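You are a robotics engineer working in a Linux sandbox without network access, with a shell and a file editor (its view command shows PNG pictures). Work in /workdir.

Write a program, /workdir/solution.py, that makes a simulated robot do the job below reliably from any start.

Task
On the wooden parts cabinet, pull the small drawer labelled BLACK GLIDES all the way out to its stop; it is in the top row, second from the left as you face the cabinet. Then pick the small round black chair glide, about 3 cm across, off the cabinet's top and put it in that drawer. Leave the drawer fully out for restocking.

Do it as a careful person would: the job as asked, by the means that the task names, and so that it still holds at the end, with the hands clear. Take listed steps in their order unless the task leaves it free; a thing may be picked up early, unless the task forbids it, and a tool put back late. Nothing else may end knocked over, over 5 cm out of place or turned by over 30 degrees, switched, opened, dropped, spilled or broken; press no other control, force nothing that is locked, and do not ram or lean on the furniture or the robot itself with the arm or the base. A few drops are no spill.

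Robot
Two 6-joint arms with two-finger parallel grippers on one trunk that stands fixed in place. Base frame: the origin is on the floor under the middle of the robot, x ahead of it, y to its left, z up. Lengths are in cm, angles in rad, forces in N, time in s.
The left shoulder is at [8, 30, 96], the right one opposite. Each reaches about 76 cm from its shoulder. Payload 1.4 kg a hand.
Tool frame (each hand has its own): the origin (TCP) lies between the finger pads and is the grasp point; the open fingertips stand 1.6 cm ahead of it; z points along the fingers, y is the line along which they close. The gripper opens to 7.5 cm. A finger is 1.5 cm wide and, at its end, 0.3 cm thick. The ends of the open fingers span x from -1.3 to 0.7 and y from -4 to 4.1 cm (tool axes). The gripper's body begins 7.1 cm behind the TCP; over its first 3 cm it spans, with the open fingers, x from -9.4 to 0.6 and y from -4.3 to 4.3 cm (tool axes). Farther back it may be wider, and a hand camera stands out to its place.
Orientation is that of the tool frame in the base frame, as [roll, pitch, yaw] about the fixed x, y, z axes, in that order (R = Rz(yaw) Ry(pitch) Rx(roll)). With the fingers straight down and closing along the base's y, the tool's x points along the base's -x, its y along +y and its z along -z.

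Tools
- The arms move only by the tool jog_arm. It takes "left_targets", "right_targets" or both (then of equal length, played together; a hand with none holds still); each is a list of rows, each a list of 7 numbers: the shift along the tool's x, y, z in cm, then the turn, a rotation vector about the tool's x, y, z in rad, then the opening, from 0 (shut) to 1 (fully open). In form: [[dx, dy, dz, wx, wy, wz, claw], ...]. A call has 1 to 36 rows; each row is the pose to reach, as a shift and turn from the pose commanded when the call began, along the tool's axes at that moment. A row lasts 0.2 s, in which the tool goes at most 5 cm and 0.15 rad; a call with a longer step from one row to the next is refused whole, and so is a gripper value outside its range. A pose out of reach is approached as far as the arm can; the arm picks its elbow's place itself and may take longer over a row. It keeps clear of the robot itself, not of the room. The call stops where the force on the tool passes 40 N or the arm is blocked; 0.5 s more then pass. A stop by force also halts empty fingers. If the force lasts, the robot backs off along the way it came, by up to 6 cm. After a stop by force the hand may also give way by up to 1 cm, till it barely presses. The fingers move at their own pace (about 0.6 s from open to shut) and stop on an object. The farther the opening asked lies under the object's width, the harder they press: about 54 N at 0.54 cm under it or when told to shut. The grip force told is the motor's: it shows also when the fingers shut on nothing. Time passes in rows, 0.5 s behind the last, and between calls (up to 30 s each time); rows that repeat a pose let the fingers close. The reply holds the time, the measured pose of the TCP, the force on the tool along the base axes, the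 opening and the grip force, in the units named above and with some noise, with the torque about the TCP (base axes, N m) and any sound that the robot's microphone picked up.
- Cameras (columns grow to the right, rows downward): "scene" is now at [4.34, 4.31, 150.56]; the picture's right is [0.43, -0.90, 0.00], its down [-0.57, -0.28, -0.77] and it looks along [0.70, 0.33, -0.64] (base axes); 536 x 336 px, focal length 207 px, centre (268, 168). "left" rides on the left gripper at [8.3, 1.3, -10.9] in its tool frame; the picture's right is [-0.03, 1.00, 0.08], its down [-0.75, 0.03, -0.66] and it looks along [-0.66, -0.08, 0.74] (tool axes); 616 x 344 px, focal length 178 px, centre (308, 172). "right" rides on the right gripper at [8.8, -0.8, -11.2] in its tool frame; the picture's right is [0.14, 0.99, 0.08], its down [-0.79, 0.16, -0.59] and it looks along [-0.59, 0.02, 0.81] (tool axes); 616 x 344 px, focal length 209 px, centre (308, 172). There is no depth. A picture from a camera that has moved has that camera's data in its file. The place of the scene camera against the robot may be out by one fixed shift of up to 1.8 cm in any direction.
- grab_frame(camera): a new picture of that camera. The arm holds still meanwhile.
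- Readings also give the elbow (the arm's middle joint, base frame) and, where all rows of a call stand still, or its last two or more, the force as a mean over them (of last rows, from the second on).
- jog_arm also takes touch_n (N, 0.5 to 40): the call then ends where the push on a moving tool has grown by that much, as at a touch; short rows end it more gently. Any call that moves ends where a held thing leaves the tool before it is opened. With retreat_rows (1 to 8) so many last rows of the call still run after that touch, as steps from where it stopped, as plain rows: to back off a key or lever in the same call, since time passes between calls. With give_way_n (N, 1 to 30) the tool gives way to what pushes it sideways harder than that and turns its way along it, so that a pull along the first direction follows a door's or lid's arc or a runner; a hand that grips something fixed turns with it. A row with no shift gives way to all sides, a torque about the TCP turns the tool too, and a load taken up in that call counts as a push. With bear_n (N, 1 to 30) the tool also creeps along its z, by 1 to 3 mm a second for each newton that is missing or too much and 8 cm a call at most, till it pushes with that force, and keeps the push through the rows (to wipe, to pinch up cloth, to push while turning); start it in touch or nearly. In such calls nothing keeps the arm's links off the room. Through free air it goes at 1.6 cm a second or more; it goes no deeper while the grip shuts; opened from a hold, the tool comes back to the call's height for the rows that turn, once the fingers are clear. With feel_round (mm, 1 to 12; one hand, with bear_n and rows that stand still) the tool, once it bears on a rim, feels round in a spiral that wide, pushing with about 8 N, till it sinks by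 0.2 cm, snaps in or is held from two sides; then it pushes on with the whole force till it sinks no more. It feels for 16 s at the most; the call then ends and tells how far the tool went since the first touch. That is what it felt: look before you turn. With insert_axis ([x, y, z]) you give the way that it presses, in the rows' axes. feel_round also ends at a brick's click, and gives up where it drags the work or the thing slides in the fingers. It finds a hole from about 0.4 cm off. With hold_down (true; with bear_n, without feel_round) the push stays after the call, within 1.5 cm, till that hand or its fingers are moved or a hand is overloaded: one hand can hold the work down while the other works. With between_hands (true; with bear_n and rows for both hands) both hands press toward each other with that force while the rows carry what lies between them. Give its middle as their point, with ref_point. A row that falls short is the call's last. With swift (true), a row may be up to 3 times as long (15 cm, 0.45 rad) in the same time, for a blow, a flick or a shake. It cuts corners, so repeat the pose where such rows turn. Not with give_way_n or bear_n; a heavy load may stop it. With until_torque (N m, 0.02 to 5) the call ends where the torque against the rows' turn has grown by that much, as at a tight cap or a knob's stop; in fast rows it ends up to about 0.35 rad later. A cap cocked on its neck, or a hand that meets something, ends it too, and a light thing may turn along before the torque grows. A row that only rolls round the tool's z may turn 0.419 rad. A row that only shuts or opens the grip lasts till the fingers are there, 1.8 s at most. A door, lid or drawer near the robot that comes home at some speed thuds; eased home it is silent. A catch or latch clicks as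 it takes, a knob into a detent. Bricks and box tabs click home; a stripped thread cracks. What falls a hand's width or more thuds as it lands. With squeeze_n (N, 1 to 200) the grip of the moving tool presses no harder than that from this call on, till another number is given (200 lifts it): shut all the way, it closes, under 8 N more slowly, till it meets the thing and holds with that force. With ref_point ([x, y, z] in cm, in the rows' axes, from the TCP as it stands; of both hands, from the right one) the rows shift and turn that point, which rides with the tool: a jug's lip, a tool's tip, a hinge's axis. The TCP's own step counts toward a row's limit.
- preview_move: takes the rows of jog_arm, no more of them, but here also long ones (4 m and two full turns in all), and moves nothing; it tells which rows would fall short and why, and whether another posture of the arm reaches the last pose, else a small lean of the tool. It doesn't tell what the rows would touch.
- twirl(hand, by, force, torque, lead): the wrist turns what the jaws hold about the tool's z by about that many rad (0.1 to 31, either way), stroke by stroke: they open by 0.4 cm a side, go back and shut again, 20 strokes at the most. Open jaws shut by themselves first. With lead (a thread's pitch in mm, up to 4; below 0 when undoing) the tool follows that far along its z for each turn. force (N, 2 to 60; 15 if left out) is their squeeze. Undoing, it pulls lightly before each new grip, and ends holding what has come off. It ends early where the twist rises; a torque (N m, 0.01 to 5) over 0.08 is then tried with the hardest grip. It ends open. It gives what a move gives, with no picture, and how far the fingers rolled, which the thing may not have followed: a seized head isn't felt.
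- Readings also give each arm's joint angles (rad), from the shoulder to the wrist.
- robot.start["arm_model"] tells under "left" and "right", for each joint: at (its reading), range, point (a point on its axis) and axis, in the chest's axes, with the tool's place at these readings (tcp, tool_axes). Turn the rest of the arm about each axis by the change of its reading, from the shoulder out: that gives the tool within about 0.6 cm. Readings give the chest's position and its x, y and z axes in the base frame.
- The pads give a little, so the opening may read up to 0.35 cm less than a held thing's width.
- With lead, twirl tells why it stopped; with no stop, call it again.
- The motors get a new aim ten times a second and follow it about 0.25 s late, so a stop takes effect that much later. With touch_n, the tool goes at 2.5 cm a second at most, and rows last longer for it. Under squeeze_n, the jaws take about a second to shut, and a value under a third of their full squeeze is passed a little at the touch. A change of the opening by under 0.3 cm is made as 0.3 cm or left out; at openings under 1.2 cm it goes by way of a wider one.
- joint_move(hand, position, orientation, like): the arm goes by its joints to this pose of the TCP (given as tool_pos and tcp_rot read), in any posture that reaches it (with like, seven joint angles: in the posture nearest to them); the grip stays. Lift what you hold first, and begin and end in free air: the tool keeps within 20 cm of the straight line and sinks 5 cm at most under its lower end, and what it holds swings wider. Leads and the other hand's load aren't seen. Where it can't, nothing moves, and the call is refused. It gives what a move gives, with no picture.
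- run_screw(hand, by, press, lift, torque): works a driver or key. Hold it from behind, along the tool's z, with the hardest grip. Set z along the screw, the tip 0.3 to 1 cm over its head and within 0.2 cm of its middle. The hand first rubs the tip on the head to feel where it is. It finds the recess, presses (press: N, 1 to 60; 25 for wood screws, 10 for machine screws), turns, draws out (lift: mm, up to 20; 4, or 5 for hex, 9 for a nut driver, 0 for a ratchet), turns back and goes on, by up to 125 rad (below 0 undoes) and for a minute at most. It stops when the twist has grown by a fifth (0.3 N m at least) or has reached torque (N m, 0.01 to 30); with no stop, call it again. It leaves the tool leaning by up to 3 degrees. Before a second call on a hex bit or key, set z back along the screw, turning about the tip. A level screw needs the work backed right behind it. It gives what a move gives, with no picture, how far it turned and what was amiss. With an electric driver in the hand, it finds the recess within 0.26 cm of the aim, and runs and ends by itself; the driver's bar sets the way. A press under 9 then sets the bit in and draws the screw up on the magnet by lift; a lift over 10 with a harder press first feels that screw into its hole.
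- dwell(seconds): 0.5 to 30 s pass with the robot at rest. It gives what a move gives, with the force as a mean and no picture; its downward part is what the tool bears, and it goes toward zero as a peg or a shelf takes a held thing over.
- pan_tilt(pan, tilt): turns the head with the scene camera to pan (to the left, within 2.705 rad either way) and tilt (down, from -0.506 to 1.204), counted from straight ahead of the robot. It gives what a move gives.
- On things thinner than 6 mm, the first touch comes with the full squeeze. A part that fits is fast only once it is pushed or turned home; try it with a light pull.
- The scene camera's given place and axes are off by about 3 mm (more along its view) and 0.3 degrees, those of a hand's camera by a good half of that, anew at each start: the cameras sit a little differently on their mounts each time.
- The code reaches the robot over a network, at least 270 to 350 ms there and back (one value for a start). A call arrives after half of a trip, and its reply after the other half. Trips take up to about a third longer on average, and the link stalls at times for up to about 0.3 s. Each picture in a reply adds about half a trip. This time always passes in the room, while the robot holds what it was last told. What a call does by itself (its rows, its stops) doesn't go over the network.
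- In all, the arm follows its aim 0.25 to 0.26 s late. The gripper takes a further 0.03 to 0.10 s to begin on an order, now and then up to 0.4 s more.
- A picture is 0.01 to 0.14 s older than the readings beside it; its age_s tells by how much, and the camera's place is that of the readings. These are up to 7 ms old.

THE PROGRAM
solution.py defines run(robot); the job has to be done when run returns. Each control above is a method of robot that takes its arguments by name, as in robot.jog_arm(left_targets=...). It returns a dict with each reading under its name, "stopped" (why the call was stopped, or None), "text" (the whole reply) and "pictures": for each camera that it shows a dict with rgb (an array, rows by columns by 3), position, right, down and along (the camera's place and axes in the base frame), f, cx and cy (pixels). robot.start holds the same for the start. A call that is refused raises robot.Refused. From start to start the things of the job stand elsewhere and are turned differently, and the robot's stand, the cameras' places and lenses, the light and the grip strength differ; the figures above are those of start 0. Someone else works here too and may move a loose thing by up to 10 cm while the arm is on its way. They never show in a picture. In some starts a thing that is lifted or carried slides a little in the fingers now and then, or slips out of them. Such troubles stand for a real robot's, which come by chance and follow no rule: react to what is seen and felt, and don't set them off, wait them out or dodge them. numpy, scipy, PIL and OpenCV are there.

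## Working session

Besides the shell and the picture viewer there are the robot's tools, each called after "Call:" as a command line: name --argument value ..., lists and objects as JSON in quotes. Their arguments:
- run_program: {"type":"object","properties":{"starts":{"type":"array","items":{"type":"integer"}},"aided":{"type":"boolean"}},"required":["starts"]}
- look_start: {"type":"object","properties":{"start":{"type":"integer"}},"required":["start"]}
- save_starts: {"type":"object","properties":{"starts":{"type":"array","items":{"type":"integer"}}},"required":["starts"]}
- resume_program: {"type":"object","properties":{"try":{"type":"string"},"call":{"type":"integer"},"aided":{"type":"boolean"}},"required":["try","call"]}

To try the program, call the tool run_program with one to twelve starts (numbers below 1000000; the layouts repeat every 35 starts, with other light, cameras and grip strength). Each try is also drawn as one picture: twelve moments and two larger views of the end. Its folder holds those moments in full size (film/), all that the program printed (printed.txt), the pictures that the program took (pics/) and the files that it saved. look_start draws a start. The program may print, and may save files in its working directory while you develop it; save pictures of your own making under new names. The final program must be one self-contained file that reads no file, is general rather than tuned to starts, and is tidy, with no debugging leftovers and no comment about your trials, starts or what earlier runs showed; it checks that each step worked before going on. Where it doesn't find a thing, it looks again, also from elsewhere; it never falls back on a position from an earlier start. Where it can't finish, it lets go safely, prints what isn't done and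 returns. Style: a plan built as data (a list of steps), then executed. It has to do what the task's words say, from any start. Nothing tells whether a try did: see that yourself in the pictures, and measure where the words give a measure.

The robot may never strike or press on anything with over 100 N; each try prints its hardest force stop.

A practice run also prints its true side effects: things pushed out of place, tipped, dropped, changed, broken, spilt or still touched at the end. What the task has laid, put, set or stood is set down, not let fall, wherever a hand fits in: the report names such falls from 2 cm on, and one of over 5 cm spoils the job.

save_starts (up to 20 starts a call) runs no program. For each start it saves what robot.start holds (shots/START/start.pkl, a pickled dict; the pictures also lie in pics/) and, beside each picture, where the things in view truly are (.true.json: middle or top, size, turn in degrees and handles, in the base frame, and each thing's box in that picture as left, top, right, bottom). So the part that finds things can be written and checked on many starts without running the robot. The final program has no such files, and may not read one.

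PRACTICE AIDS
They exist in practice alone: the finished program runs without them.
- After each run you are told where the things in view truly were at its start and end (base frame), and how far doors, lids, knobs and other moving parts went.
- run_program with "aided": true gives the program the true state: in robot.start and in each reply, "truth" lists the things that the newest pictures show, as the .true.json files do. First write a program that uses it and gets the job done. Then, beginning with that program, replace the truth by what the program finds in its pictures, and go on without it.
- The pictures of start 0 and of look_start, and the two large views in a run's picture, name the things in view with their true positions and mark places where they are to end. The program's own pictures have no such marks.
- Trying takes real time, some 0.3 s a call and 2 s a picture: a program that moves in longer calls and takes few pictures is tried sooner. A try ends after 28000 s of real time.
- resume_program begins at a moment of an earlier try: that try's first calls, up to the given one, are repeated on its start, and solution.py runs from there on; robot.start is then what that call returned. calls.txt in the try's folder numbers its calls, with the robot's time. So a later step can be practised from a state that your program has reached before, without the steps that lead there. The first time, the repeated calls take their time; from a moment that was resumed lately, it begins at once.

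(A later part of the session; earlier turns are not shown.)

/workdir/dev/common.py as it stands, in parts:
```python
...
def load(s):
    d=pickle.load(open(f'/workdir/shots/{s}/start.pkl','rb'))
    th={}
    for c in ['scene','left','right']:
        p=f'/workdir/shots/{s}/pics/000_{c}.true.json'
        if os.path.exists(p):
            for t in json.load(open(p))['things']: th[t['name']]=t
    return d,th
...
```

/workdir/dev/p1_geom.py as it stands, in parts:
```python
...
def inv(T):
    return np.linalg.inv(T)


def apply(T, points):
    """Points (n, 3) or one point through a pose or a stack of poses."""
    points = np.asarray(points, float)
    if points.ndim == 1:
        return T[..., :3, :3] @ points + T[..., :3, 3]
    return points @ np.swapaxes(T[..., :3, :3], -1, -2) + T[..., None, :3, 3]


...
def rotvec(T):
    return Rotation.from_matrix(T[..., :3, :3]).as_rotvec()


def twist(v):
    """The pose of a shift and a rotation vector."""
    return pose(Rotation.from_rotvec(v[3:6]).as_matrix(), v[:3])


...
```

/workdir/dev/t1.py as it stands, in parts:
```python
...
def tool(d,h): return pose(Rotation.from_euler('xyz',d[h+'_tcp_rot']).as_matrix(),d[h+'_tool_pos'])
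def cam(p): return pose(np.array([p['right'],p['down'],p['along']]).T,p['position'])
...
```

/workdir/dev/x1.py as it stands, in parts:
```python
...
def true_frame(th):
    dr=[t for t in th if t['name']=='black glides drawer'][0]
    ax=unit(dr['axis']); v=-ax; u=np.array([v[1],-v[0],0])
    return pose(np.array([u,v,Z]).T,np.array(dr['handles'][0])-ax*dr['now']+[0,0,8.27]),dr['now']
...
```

Call:
run_program --starts '[7]' --aided true

```text
start 7: the program ran to its end; ended at 44 s after 41 calls; force stops 1, the hardest at 40 N; side effects: none; picture: runs/005_start7/film.png
truly, at the start (base frame, cm): black glides drawer middle [68.7, 2.1, 87.3], slid to 0.0 (shut 0.0, open 16.4); felt glide middle [54.4, 21.4, 96.2], turned -174.0 degrees; white glides drawer middle [67.4, 16.0, 87.3], slid to 0.0 (shut 0.0, open 16.4); speaker battery middle [67.4, -21.7, 100.4], turned -85.0 degrees; grey glides drawer middle [71.3, -25.8, 87.3], slid to 0.0 (shut 0.0, open 16.4); speaker battery middle [61.2, 8.5, 100.4], turned -41.0 degrees; beech plugs ten drawer middle [67.4, 16.0, 78.8], slid to 0.0 (shut 0.0, open 16.4); beech plugs sixteen drawer middle [71.3, -25.8, 78.8], slid to 0.0 (shut 0.0, open 16.4); beige glides drawer middle [72.6, -39.7, 87.3], slid to 0.0 (shut 0.0, open 16.4); brown glides drawer middle [70.0, -11.9, 87.3], slid to 0.0 (shut 0.0, open 16.4); beech keys forty drawer middle [72.6, -39.7, 78.8], slid to 0.0 (shut 0.0, open 16.4); speaker battery middle [66.2, -8.8, 100.4], turned -82.0 degrees; beech keys sixty drawer middle [67.4, 16.0, 70.3], slid to 0.0 (shut 0.0, open 16.4); beech plugs fourteen drawer middle [70.0, -11.9, 78.8], slid to 0.0 (shut 0.0, open 16.4); beech knobs twenty-five drawer middle [71.3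, -25.8, 70.3], slid to 0.0 (shut 0.0, open 16.4); battery charger middle [72.5, -45.7, 98.4], turned -85.0 degrees
truly, at the end (base frame, cm): black glides drawer middle [52.4, 0.6, 87.3], slid to 16.4 (shut 0.0, open 16.4); felt glide middle [54.4, 21.4, 96.2], turned -174.0 degrees; cab a top [53.4, 0.7, 85.3], turned -85.0 degrees; speaker battery middle [61.2, 8.5, 100.4], turned -41.0 degrees; speaker battery middle [66.2, -8.8, 100.4], turned -82.0 degrees; brown glides drawer middle [70.0, -11.9, 87.3], slid to 0.0 (shut 0.0, open 16.4); white glides drawer middle [67.4, 16.0, 87.3], slid to 0.0 (shut 0.0, open 16.4); speaker battery middle [67.4, -21.7, 100.4], turned -85.0 degrees; beech plugs twelve drawer middle [68.7, 2.1, 78.8], slid to 0.0 (shut 0.0, open 16.4); grey glides drawer middle [71.3, -25.8, 87.3], slid to 0.0 (shut 0.0, open 16.4); beech plugs sixteen drawer middle [71.3, -25.8, 78.8], slid to 0.0 (shut 0.0, open 16.4); beige glides drawer middle [72.6, -39.7, 87.3], slid to 0.0 (shut 0.0, open 16.4); beech plugs fourteen drawer middle [70.0, -11.9, 78.8], slid to 0.0 (shut 0.0, open 16.4); beech plugs ten drawer middle [67.4, 16.0, 78.8], slid to 0.0 (shut 0.0, open 16.4); seventy millimetre beech tenon key middle [61.2, 4.5, 68.7], turned -6.0 degrees; beech keys forty drawer middle [72.6, -39.7, 78.8], slid to 0.0 (shut 0.0, open 16.4)
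truly, parts that move: black glides drawer slides from 0 (shut) to 164 (open) mm: 0 at the start, 0 to 164 on the way, 164 at the end; white glides drawer slides from 0 (shut) to 164 (open) mm: 0 at the start, 0 to 0 on the way, 0 at the end; grey glides drawer slides from 0 (shut) to 164 (open) mm: 0 at the start, 0 to 0 on the way, 0 at the end; beech plugs ten drawer slides from 0 (shut) to 164 (open) mm: 0 at the start, 0 to 0 on the way, 0 at the end; beech plugs sixteen drawer slides from 0 (shut) to 164 (open) mm: 0 at the start, 0 to 0 on the way, 0 at the end; beige glides drawer slides from 0 (shut) to 164 (open) mm: 0 at the start, 0 to 0 on the way, 0 at the end; brown glides drawer slides from 0 (shut) to 164 (open) mm: 0 at the start, 0 to 0 on the way, 0 at the end; beech keys forty drawer slides from 0 (shut) to 164 (open) mm: 0 at the start, 0 to 0 on the way, 0 at the end
left 2.32623486503235 [ 0. 10.]
right 2.326003790674714 [ 0. 10.]
path 4 0.4851620511403616
t 4.5 n 17 err [-0.08 -0.03  0.15] [ 0.3  0.2 -0.3] F [-0.9, 1.8, 1.8] w 7.49 0.1 None []
taken
t 5.9 n 1 err [-0.01  0.04 -0.12] [ 0.1  0.1 -0. ] F [-1.5, 2.6, 2.3] w 7.49 0.0 None []
t 7.8 n 3 err [-0.14 -0.    0.26] [-1.1 -0.8  0.5] F [-3.3, 2.9, 2.1] w 7.49 0.2 None []
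t 9.7 n 3 err [-0.04 -0.05  0.09] [-0.3 -0.1  0.3] F [-4.2, 3.0, 2.5] w 7.49 0.1 None []
t 11.3 n 2 err [ 0.18 -0.02 -0.01] [ 0.1 -0.1 -0.4] F [-3.4, 2.3, 2.1] w 7.49 0.1 None []
t 13.2 n 2 err [-0.92 -0.24  0.1 ] [ 0.1 -0.1 -0.3] F [0.0, -1.3, 0.1] w 4.99 0.0 stopped in row 2 (left hand): the force on the tool passed its limit at 40 N (the readings are from after the stop); the commanded pose is now the measured one []
t 15.1 n 1 err [-0.82 -0.14  0.01] [ 0.2 -0.1 -0.2] F [-13.3, 6.8, 2.1] w 4.97 0.1 None []
t 17.4 n 4 err [ 0.02 -0.09  0.01] [ 0.3  0.2 -0.4] F [-9.4, 3.8, 3.4] w 2.09 60.1 None []
t 20.9 n 11 err [ 1.68 -0.34 -0.11] [-1.8 -0.3 -1. ] F [8.6, -4.8, 0.2] w 2.06 60.2 None []
moved [ 0.49 -8.36 -0.11] [5.6 8.1 0.2] [7.89]
t 23.1 n 5 err [-0.06 -0.08 -0.16] [-0.2  0.4  0.4] F [7.7, -4.4, -0.9] w 2.06 60.1 None []
moved [  0.57 -12.42  -0.27] [ 5.1  7.3 -0.9] [11.86]
t 24.8 n 2 err [ 0.04 -0.03 -0.04] [-0.1 -0.1  0.2] F [7.4, -3.4, -0.1] w 2.06 60.4 None []
moved [  0.6  -13.88  -0.31] [ 4.   7.1 -0.1] [13.29]
t 26.5 n 2 err [ 0.02  0.01 -0.02] [-0. -0.  0.] F [7.9, -3.4, -0.1] w 2.06 60.0 None []
moved [  0.59 -14.86  -0.33] [ 4.1  7.6 -0.1] [14.39]
t 28.0 n 1 err [-0.08 -0.03 -0.04] [-0.   0.2 -0.1] F [7.9, -3.7, -0.8] w 2.06 60.2 None []
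moved [  0.61 -15.95  -0.37] [ 4.4  7.5 -0.8] [15.36]
t 29.7 n 2 err [-0.04 -0.01 -0.01] [-0.1  0.   0.1] F [8.1, -2.8, -1.1] w 2.06 60.2 None []
moved [  0.62 -16.99  -0.38] [ 3.5  7.8 -1.1] [16.36]
t 31.4 n 2 err [ 0.81 -0.03 -0.04] [-0.5  0.3  0.1] F [14.7, -6.1, -0.8] w 2.04 60.2 None []
moved [  0.72 -17.19  -0.42] [ 7.4 14.1 -0.8] [16.4]
taken
t 34.5 n 4 err [ 0.22  0.13 -0.02] [ 0.1 -0.3 -0.1] F [0.1, 0.5, 0.1] w 5.04 0.0 None []
t 36.2 n 2 err [-1.63  0.13 -0.07] [2.4 0.2 0.8] F [2.3, -3.8, -2.5] w 5.04 0.0 None []
t 38.6 n 6 err [-0.21  0.31 -0.35] [ 0.4  0.  -0.3] F [2.5, 1.5, -3.4] w 7.49 0.0 None []
t 42.5 n 12 err [-1.3  -0.74  0.83] [ -1.1 -12.4   0.4] F [-6.6, 5.3, -4.9] w 7.49 0.1 None []
[{'name': 'felt glide', 'centre': [54.4, 21.4, 96.2], 'size': [2.7, 2.7, 1.6], 'yaw': -174.0, 'tilt': 0, 'foot_top_z': [95.4, 97.0]}]
```

```bash
cd /workdir; ls runs/005_start7 runs/005_start7/pics; cat > dev/mont.py <<'E'
import sys,glob
from PIL import Image, ImageDraw
import numpy as np
def mont(files,out,cols=3,scale=1):
    W=Image.new('RGB',(616*cols,344*((len(files)+cols-1)//cols)))
    for i,f in enumerate(files):
        im=Image.open(f).convert('RGB')
        if 'scene' not in f: im=im.rotate(180)
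        ImageDraw.Draw(im).text((3,3),'/'.join(f.split('/')[-3:]),fill=(255,255,0))
        W.paste(im,((i%cols)*616,(i//cols)*344))
    W=W.resize((int(W.width*scale),int(W.height*scale)),Image.LANCZOS); W.save(out)
if __name__=='__main__':
    mont([f for f in sys.argv[1:] if f.endswith('.png')],'/workdir/pics/a.png')
E
python3 dev/mont.py $(ls runs/005_start7/pics/*.png | sed -n '2,6p;8,9p;15,21p')
```

```text
runs/005_start7:
calls.txt
film
film.png
log.pkl
pics
printed.txt
solution.py

runs/005_start7/pics:
000_left.json
000_left.png
000_right.json
000_right.png
000_scene.json
000_scene.png
002_left.json
002_left.png
005_left.json
005_left.png
007_left.json
007_left.png
009_left.json
009_left.png
012_left.json
012_left.png
014_left.json
014_left.png
015_scene.json
015_scene.png
017_left.json
017_left.png
019_left.json
019_left.png
022_left.json
022_left.png
024_left.json
024_left.png
026_left.json
026_left.png
029_left.json
029_left.png
031_left.json
031_left.png
033_left.json
033_left.png
035_left.json
035_left.png
038_left.json
038_left.png
040_left.json
040_left.png
043_left.json
043_left.png
044_scene.json
044_scene.png
046_left.json
046_left.png
047_scene.json
047_scene.png
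```

View /workdir/pics/a.png

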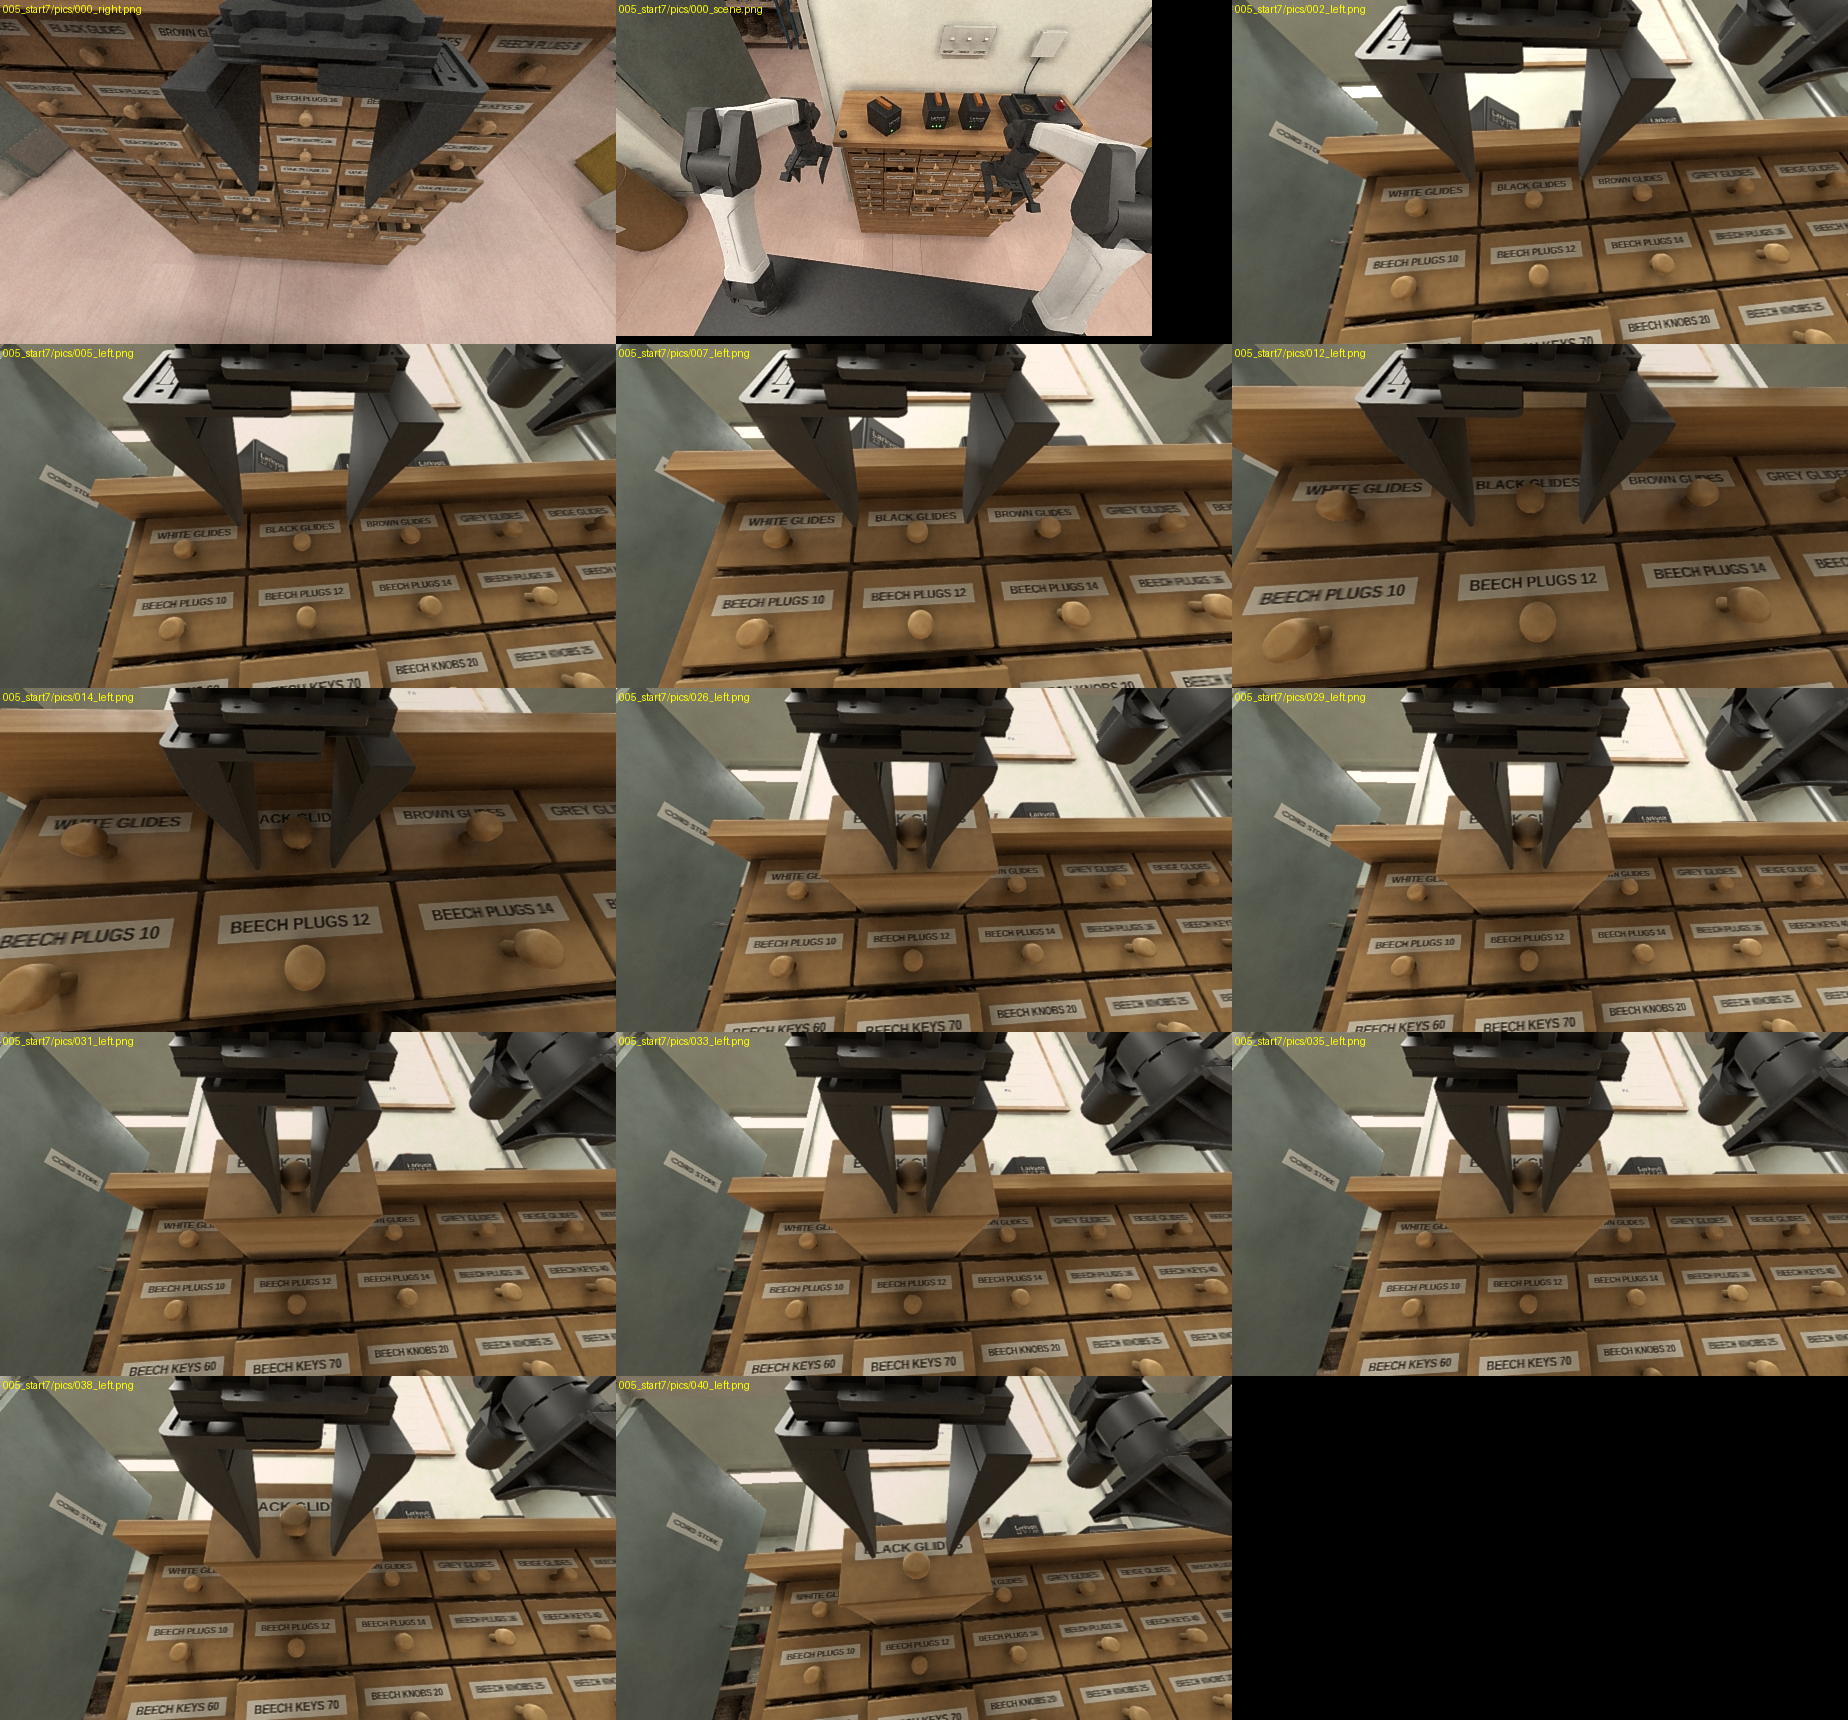

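View /workdir/runs/005_start7/film.png

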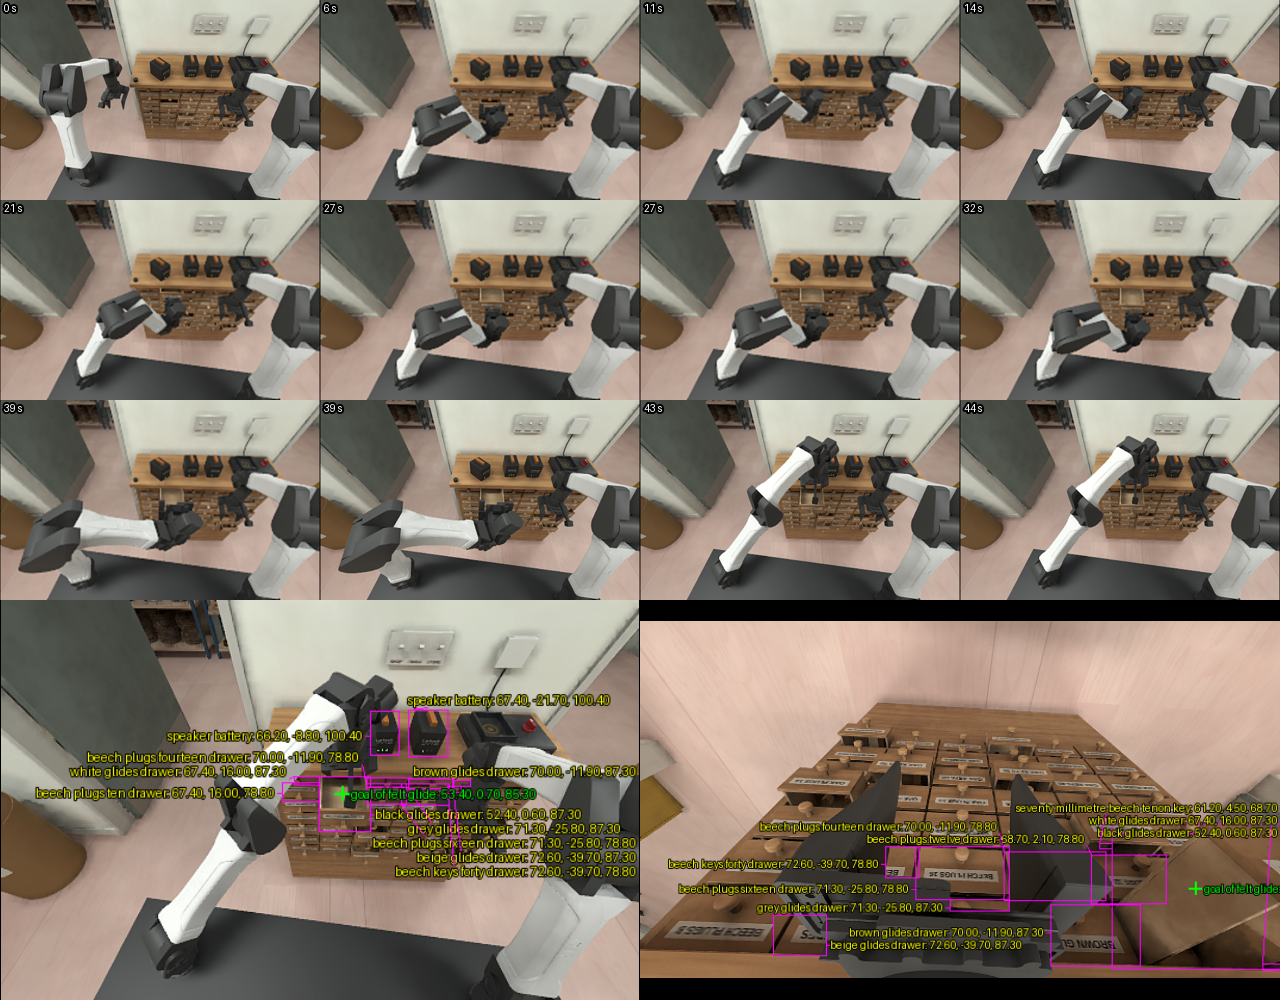

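```bash
cd /workdir; python3 -c "
from PIL import Image
import numpy as np
g=lambda im:Image.fromarray((255*(np.array(im.convert('RGB'))/255.)**.7).astype('uint8'))
a=Image.open('runs/005_start7/pics/007_left.png').rotate(180).resize((616*3,344*3),Image.BICUBIC); g(a).save('pics/a.png')
W=Image.new('RGB',(1800,1300))
W.paste(g(Image.open('runs/005_start7/pics/046_left.png').rotate(180).resize((616*2,344*2),Image.BICUBIC)),(0,0))
W.paste(g(Image.open('runs/005_start7/pics/044_scene.png').crop((200,80,350,230)).resize((600,600),Image.BICUBIC)),(0,700))
W.paste(g(Image.open('runs/005_start7/pics/047_scene.png').crop((200,80,350,230)).resize((600,600),Image.BICUBIC)),(600,700))
W.paste(g(Image.open('runs/005_start7/pics/015_scene.png').crop((200,80,350,230)).resize((600,600),Image.BICUBIC)),(1200,700))
W.save('pics/b.png')
"; ls runs/005_start7/film
```

```text
00_0s.png
01_6s.png
02_11s.png
03_14s.png
04_21s.png
05_27s.png
06_27s.png
07_32s.png
08_39s.png
09_39s.png
10_43s.png
11_44s.png
```

View /workdir/pics/a.png

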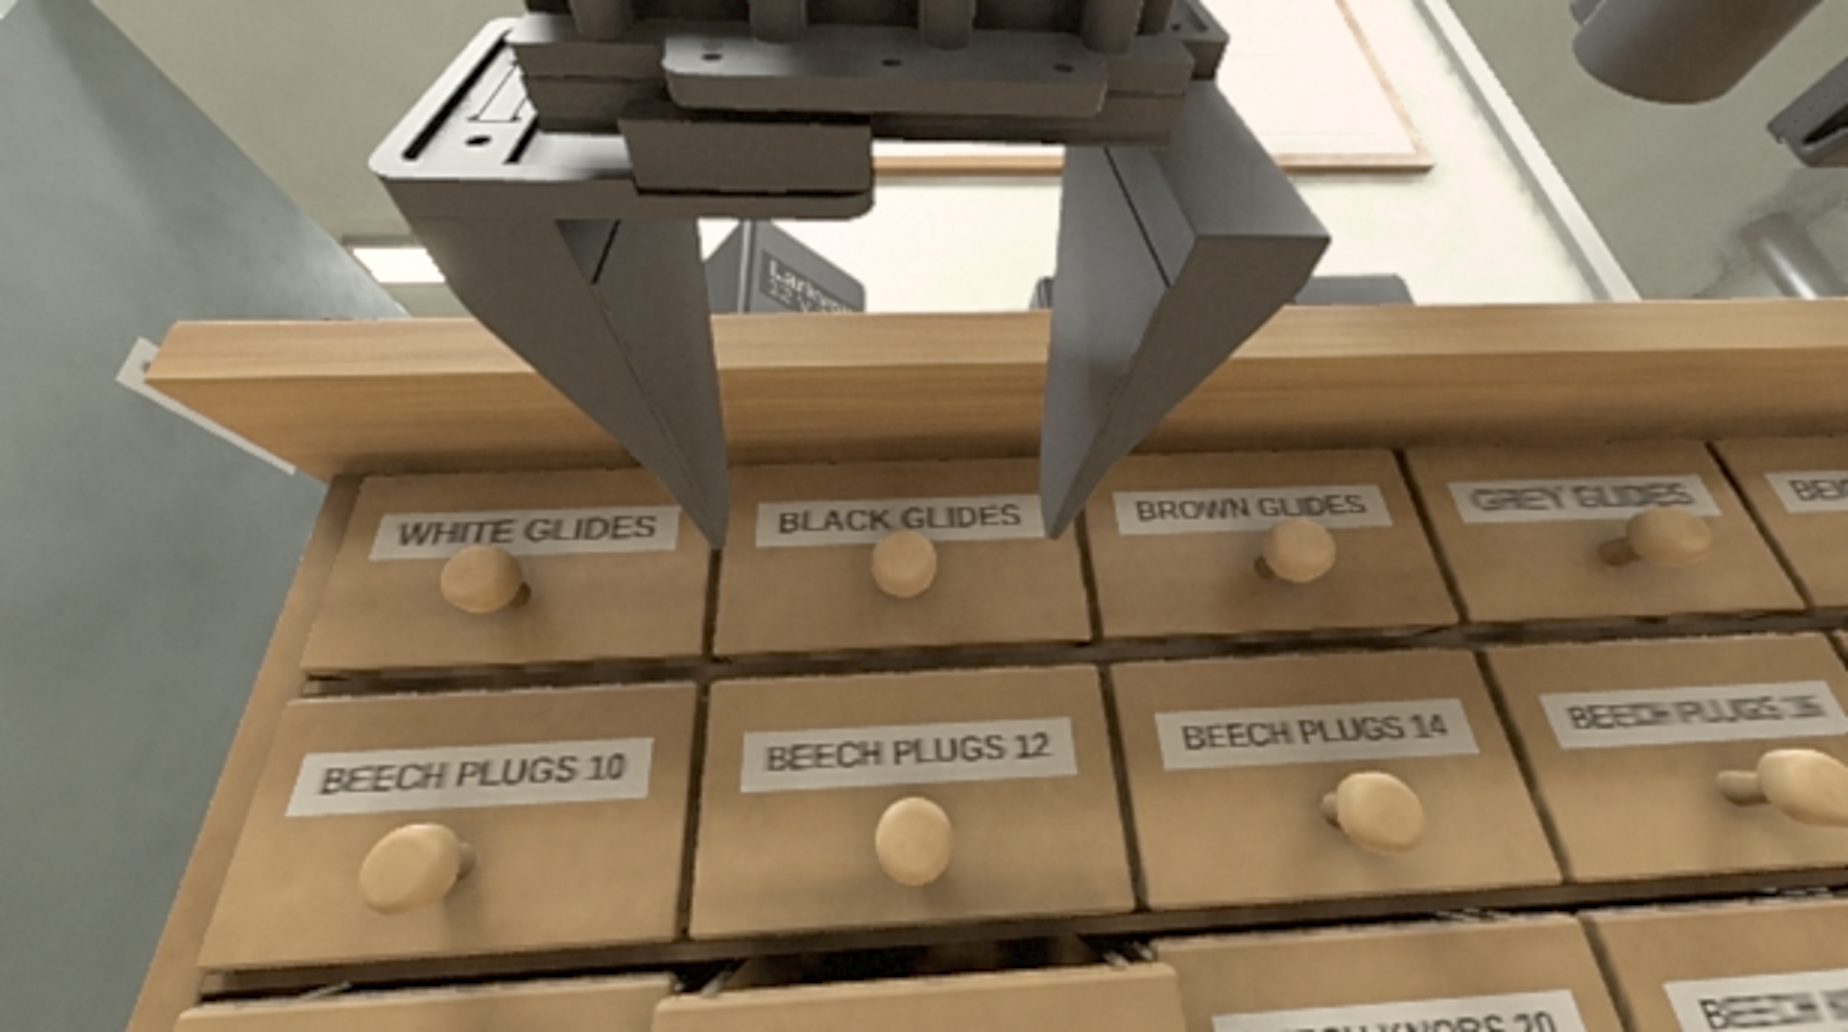

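View /workdir/pics/b.png

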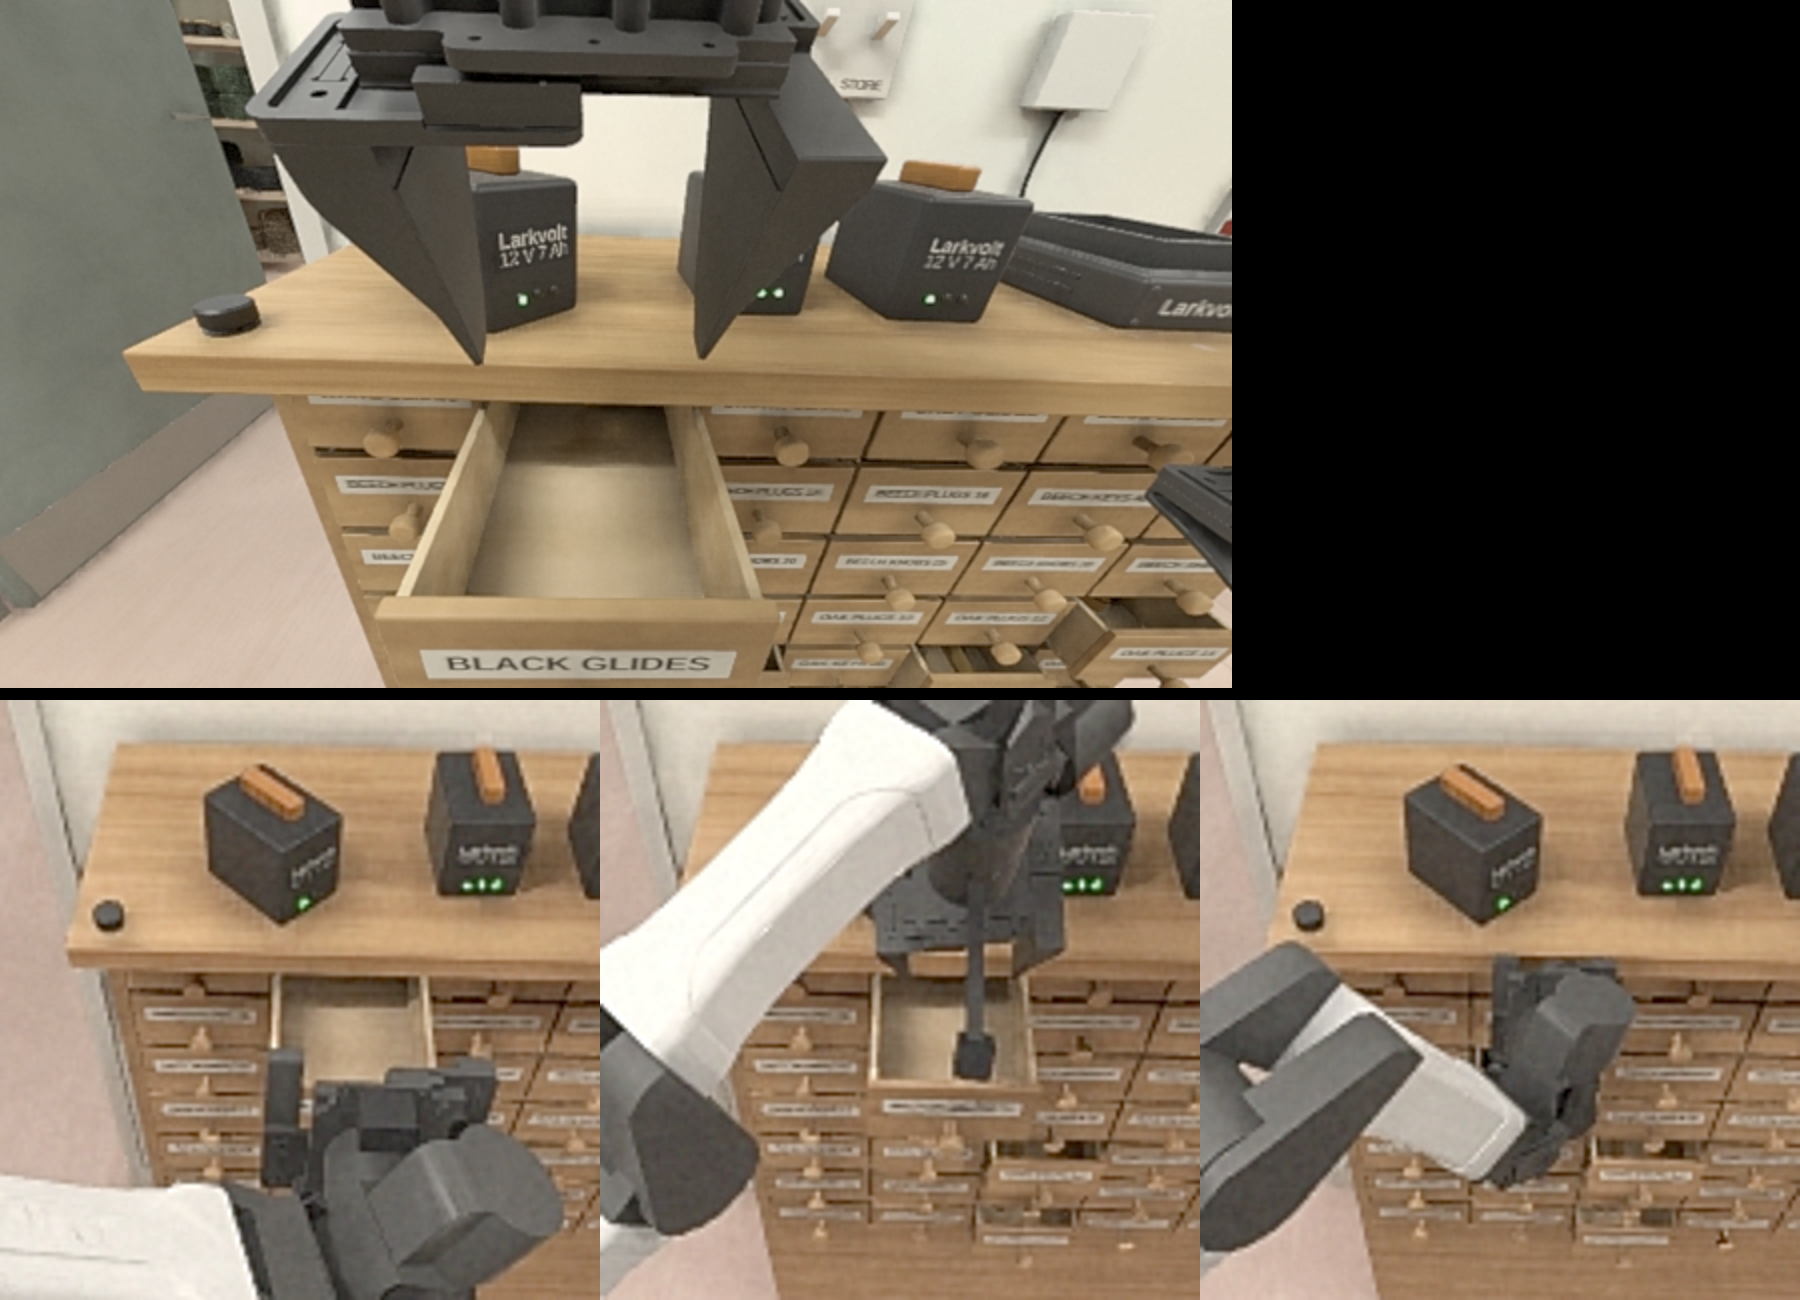

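```bash
cd /workdir/dev; cat > t2.py <<'E'
from t1 import *
st,pics=pickle.load(open('../runs/005_start7/log.pkl','rb'))
d,th=load(7); C=true_frame(th)
pl=[r['pictures'].get('left') for _,_,r in pics]
A=pl[2]; B=pl[-2]; rA=pics[2][2]; rB=pics[-2][2]
names=['lw','lt','lb','fy','tx','ty','tt','tb','fw','ft','fb','bx','fth']
g0=[5.2,-4.5,-6.5,3,-24.5,-2.7,-2.5,27.3,6.8,-2.5,-11,-22,1.5]
def pts(g):
    lw,lt,lb,fy,tx,ty,tt,tb,fw,ft,fb,bx,fth=g
    L=lambda c,r,k,o=0:[14*c+lw*[-1,1,1,-1][k],fy-o,[lt,lt,lb,lb][k]-8.5*r]
    F=lambda c,r,k,o=0:[14*c+fw*[-1,1,1,-1][k],fy-o,[ft,ft,fb,fb][k]-8.5*r]
    K=lambda c,r:[14*c,0,-8.27-8.5*r]
    a=[];b=[]
    for (c,r),q in {(-1,0):[(383,515),(679,505),(676,551),(369,561)],(0,0):[(759,503),0,0,(755,548)],(1,0):[(1113,492),(1378,485),(1393,526),(1119,535)],(2,0):[(1448,482),(1701,475),(1721,515),(1465,523)],(-1,1):[(304,755),(654,737),(647,798),(285,817)],(0,1):[(744,733),(1071,717),(1078,774),(740,793)],(1,1):[(1154,713),(1460,698),(1479,752),(1164,770)],(2,1):[(1538,695),(1826,680),0,(1561,748)]}.items():
        a+=[(L(c,r,k),p) for k,p in enumerate(q) if p]
    a+=[(K(*k),p) for k,p in {(-1,0):(481,579),(0,0):(904,564),(1,0):(1299,550),(2,0):(1669,537),(-1,1):(411,869),(0,1):(913,841),(1,1):(1379,812)}.items()]
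    a+=[([tx,ty,0],(175,322)),([tx,ty,tt],(145,379)),([bx,fy,tt],(331,477))]
    a+=[(F(0,1,k),p) for k,p in enumerate([(710,682),(1096,664),(1134,908),(690,938)])]+[(F(0,0,3),(714,659)),(F(0,0,2),(1091,640)),(F(1,0,1),(1394,449)),(F(1,0,2),(1457,623))]
    b+=[([tx,ty,0],(123,352)),([tx,ty,tt],(141,390)),([tx,tb,0],(360,236))]
    for (c,r),q in {(1,1):[0,(822,486),(815,503),0],(2,1):[(869,487),(1006,490),(992,506),(862,504)],(3,1):[(1052,491),0,0,(1037,507)],(2,2):[(838,555),(958,557),(948,569),(833,567)],(-1,1):[(336,476),0,0,(343,493)]}.items():
        b+=[(L(c,r,k),p) for k,p in enumerate(q) if p]
    b+=[(L(0,0,k,16.4),p) for k,p in enumerate([(421,649),(735,652),(729,679),(426,677)])]
    b+=[(F(0,0,0,16.4),(376,617)),(F(0,0,1,16.4),(778,619)),(F(0,0,0,16.4-fth),(385,596)),(F(0,0,1,16.4-fth),(776,601))]
    b+=[(K(*k),p) for k,p in {(-1,0):(381,442),(1,0):(791,449),(2,0):(984,454),(2,1):(937,533),(3,1):(1104,536)}.items()]
    return a,b
def res(x):
    out=[]
    for p,l,s,v in zip((A,B),pts(x[12:]),(3,2),(x[:6],x[6:12])):
        P=np.array([q for q,_ in l]); uv=np.array([616,344])-np.array([q for _,q in l])/s
        c=apply(inv(inv(C)@cam(p)@twist(v)),P)
        out.append((c[:,:2]/c[:,2:]*p['f']+[308,172]-uv).ravel())
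    return np.concatenate(out)
r=optimize.least_squares(res,np.r_[np.zeros(12),g0],loss='soft_l1',f_scale=.4)
print(dict(zip(names,r.x[12:].round(2).tolist())),np.std(r.fun)); print(r.fun.round(1))
for p,v,rr in ((A,r.x[:6],rA),(B,r.x[6:12],rB)):
    T=tool(rr,'left'); Tt=cam(p)@twist(v)@inv(cam(p))@T
    print('tcp err',(Tt[:3,3]-T[:3,3]).round(2),np.degrees(rotvec(Tt@inv(T))).round(1),(inv(T)@cam(p))[:3,3])
# finger points in the tool frame: rays
E=inv(tool(rA,'left'))@cam(A)
def ray(uv): 
    u,v=np.array([616,344])-np.array(uv)/3; return E[:3,:3]@[(u-308)/A['f'],(v-172)/A['f'],1]
for n,uv,ax,val in [('tipL',(720,550),1,3.75),('tipR',(1050,540),1,-3.75),('L back1',(727,480),1,3.75),('L back2',(713,320),1,3.75),('L back3',(698,220),1,3.75),('R back1',(1040,490),1,-3.75),('R back2',(1052,310),1,-3.75),('R back3',(1064,150),1,-3.75),('L front',(595,283),1,3.75),('R front',(1168,286),1,-3.75),('R front2',(1197,237),1,-3.75),('R outer',(1330,238),0,0.0),('L outer',(370,165),0,0.0)]:
    d_=ray(uv); print(n,(E[:3,3]+d_*(val-E[ax,3])/d_[ax]).round(2))
Cb=inv(C)@cam(B)@twist(r.x[6:12])
for n,uv,ax,val in [('side top L',(400,595),1,-12),('side top L in',(410,595),1,-12),('floor L',(468,595),2,-10.07),('floor R',(705,597),2,-10.07),('floor L',(518,410),2,-10.07),('floor R',(668,410),2,-10.07),('side back',(478,410),0,-6.4)]:
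    u,v=np.array([616,344])-np.array(uv)/2; d_=Cb[:3,:3]@[(u-308)/A['f'],(v-172)/A['f'],1]; print(n,(Cb[:3,3]+d_*(val-Cb[ax,3])/d_[ax]).round(2))
E
python3 t2.py
```

```text
{'lw': 5.53, 'lt': -4.89, 'lb': -6.72, 'fy': 1.96, 'tx': -23.91, 'ty': -3.2, 'tt': -2.32, 'tb': 20.29, 'fw': 6.71, 'ft': -3.13, 'fb': -10.66, 'bx': -22.24, 'fth': 0.73} 1.3169684079550037
[-0.2 -0.1 -0.6 -0.4  0.1  0.2  0.1  0.1  0.4 -0.3 -0.1  0.1  0.4 -0.3
  0.1  0.1 -0.1  0.1 -0.3 -0.   0.4 -0.2  0.8  0.1 -0.7  0.2  0.2 -0.1
 -0.6  0.1  0.1 -0.2  0.1  0.1 -0.1  0.   0.1 -0.1  0.5 -0.2  0.2 -0.3
  0.   0.1  0.1 -0.1  0.2 -0.2 -0.4 -0.5 -0.1 -0.1 -0.1  0.1  0.1 -0.3
 -0.3 -0.4 -0.5  0.2  0.3  0.2  0.4  0.3  0.1  0.4 -0.2 -0.  -0.3  0.3
 -0.2 -0.4  0.2  0.1  0.6 -0.1  0.   6.4 -0.8  0.2  0.3 -0.1 -0.  -1.
 -0.2 -0.5 -0.2  1.9  0.1  0.9  1.2  0.8 -1.2  0.5 -0.1  0.2 -1.6  0.1
 -0.2 -1.9 -6.1  0.3 -6.4  0.7 -0.5  0.4  2.   0.6  0.1  0.6 -0.4  0.8
  7.7  0.7  5.7  0.8 -0.7 -0.3 -0.2 -0.1 -1.1 -0.6 -0.3 -0.8  0.1  0.5
  0.7  0.4  0.6 -0.2 -0.7  0.6  0.6  0.5 -1.  -0.1  1.  -0.9 -1.2 -1.5
  0.3 -0.3  1.6  0.3 -1.4  0.3 -0.1 -1.1  0.2 -1.   0.2 -1.8  1.  -1.6]
tcp err [ 0.74  0.52 -1.53] [0.9 1.6 1.3] [  8.41353234   0.1834573  -10.90468784]
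tcp err [-0.64  1.17 -0.85] [1.8 2.3 3.4] [  7.85181387  -0.22925583 -11.01082017]
tipL [0.45 3.75 1.65]
tipR [ 0.77 -3.75  1.1 ]
L back1 [-1.38  3.75  1.4 ]
L back2 [-3.72  3.75 -1.47]
L back3 [-4.55  3.75 -3.35]
R back1 [-0.64 -3.75  1.06]
R back2 [-3.03 -3.75 -2.27]
R back3 [-4.73 -3.75 -4.82]
L front [ 0.95  3.75 -5.68]
R front [ 1.29 -3.75 -5.91]
R front2 [ 1.48 -3.75 -6.73]
R outer [ 0.   -6.64 -5.84]
L outer [ 0.    6.28 -6.66]
side top L [ -7.4  -12.    -5.79]
side top L in [ -7.   -12.    -5.78]
floor L [ -5.93  -9.31 -10.07]
floor R [  6.22  -9.29 -10.07]
floor L [ -6.29   6.36 -10.07]
floor R [  6.39   6.94 -10.07]
side back [-6.4  -3.05 -3.17]
```

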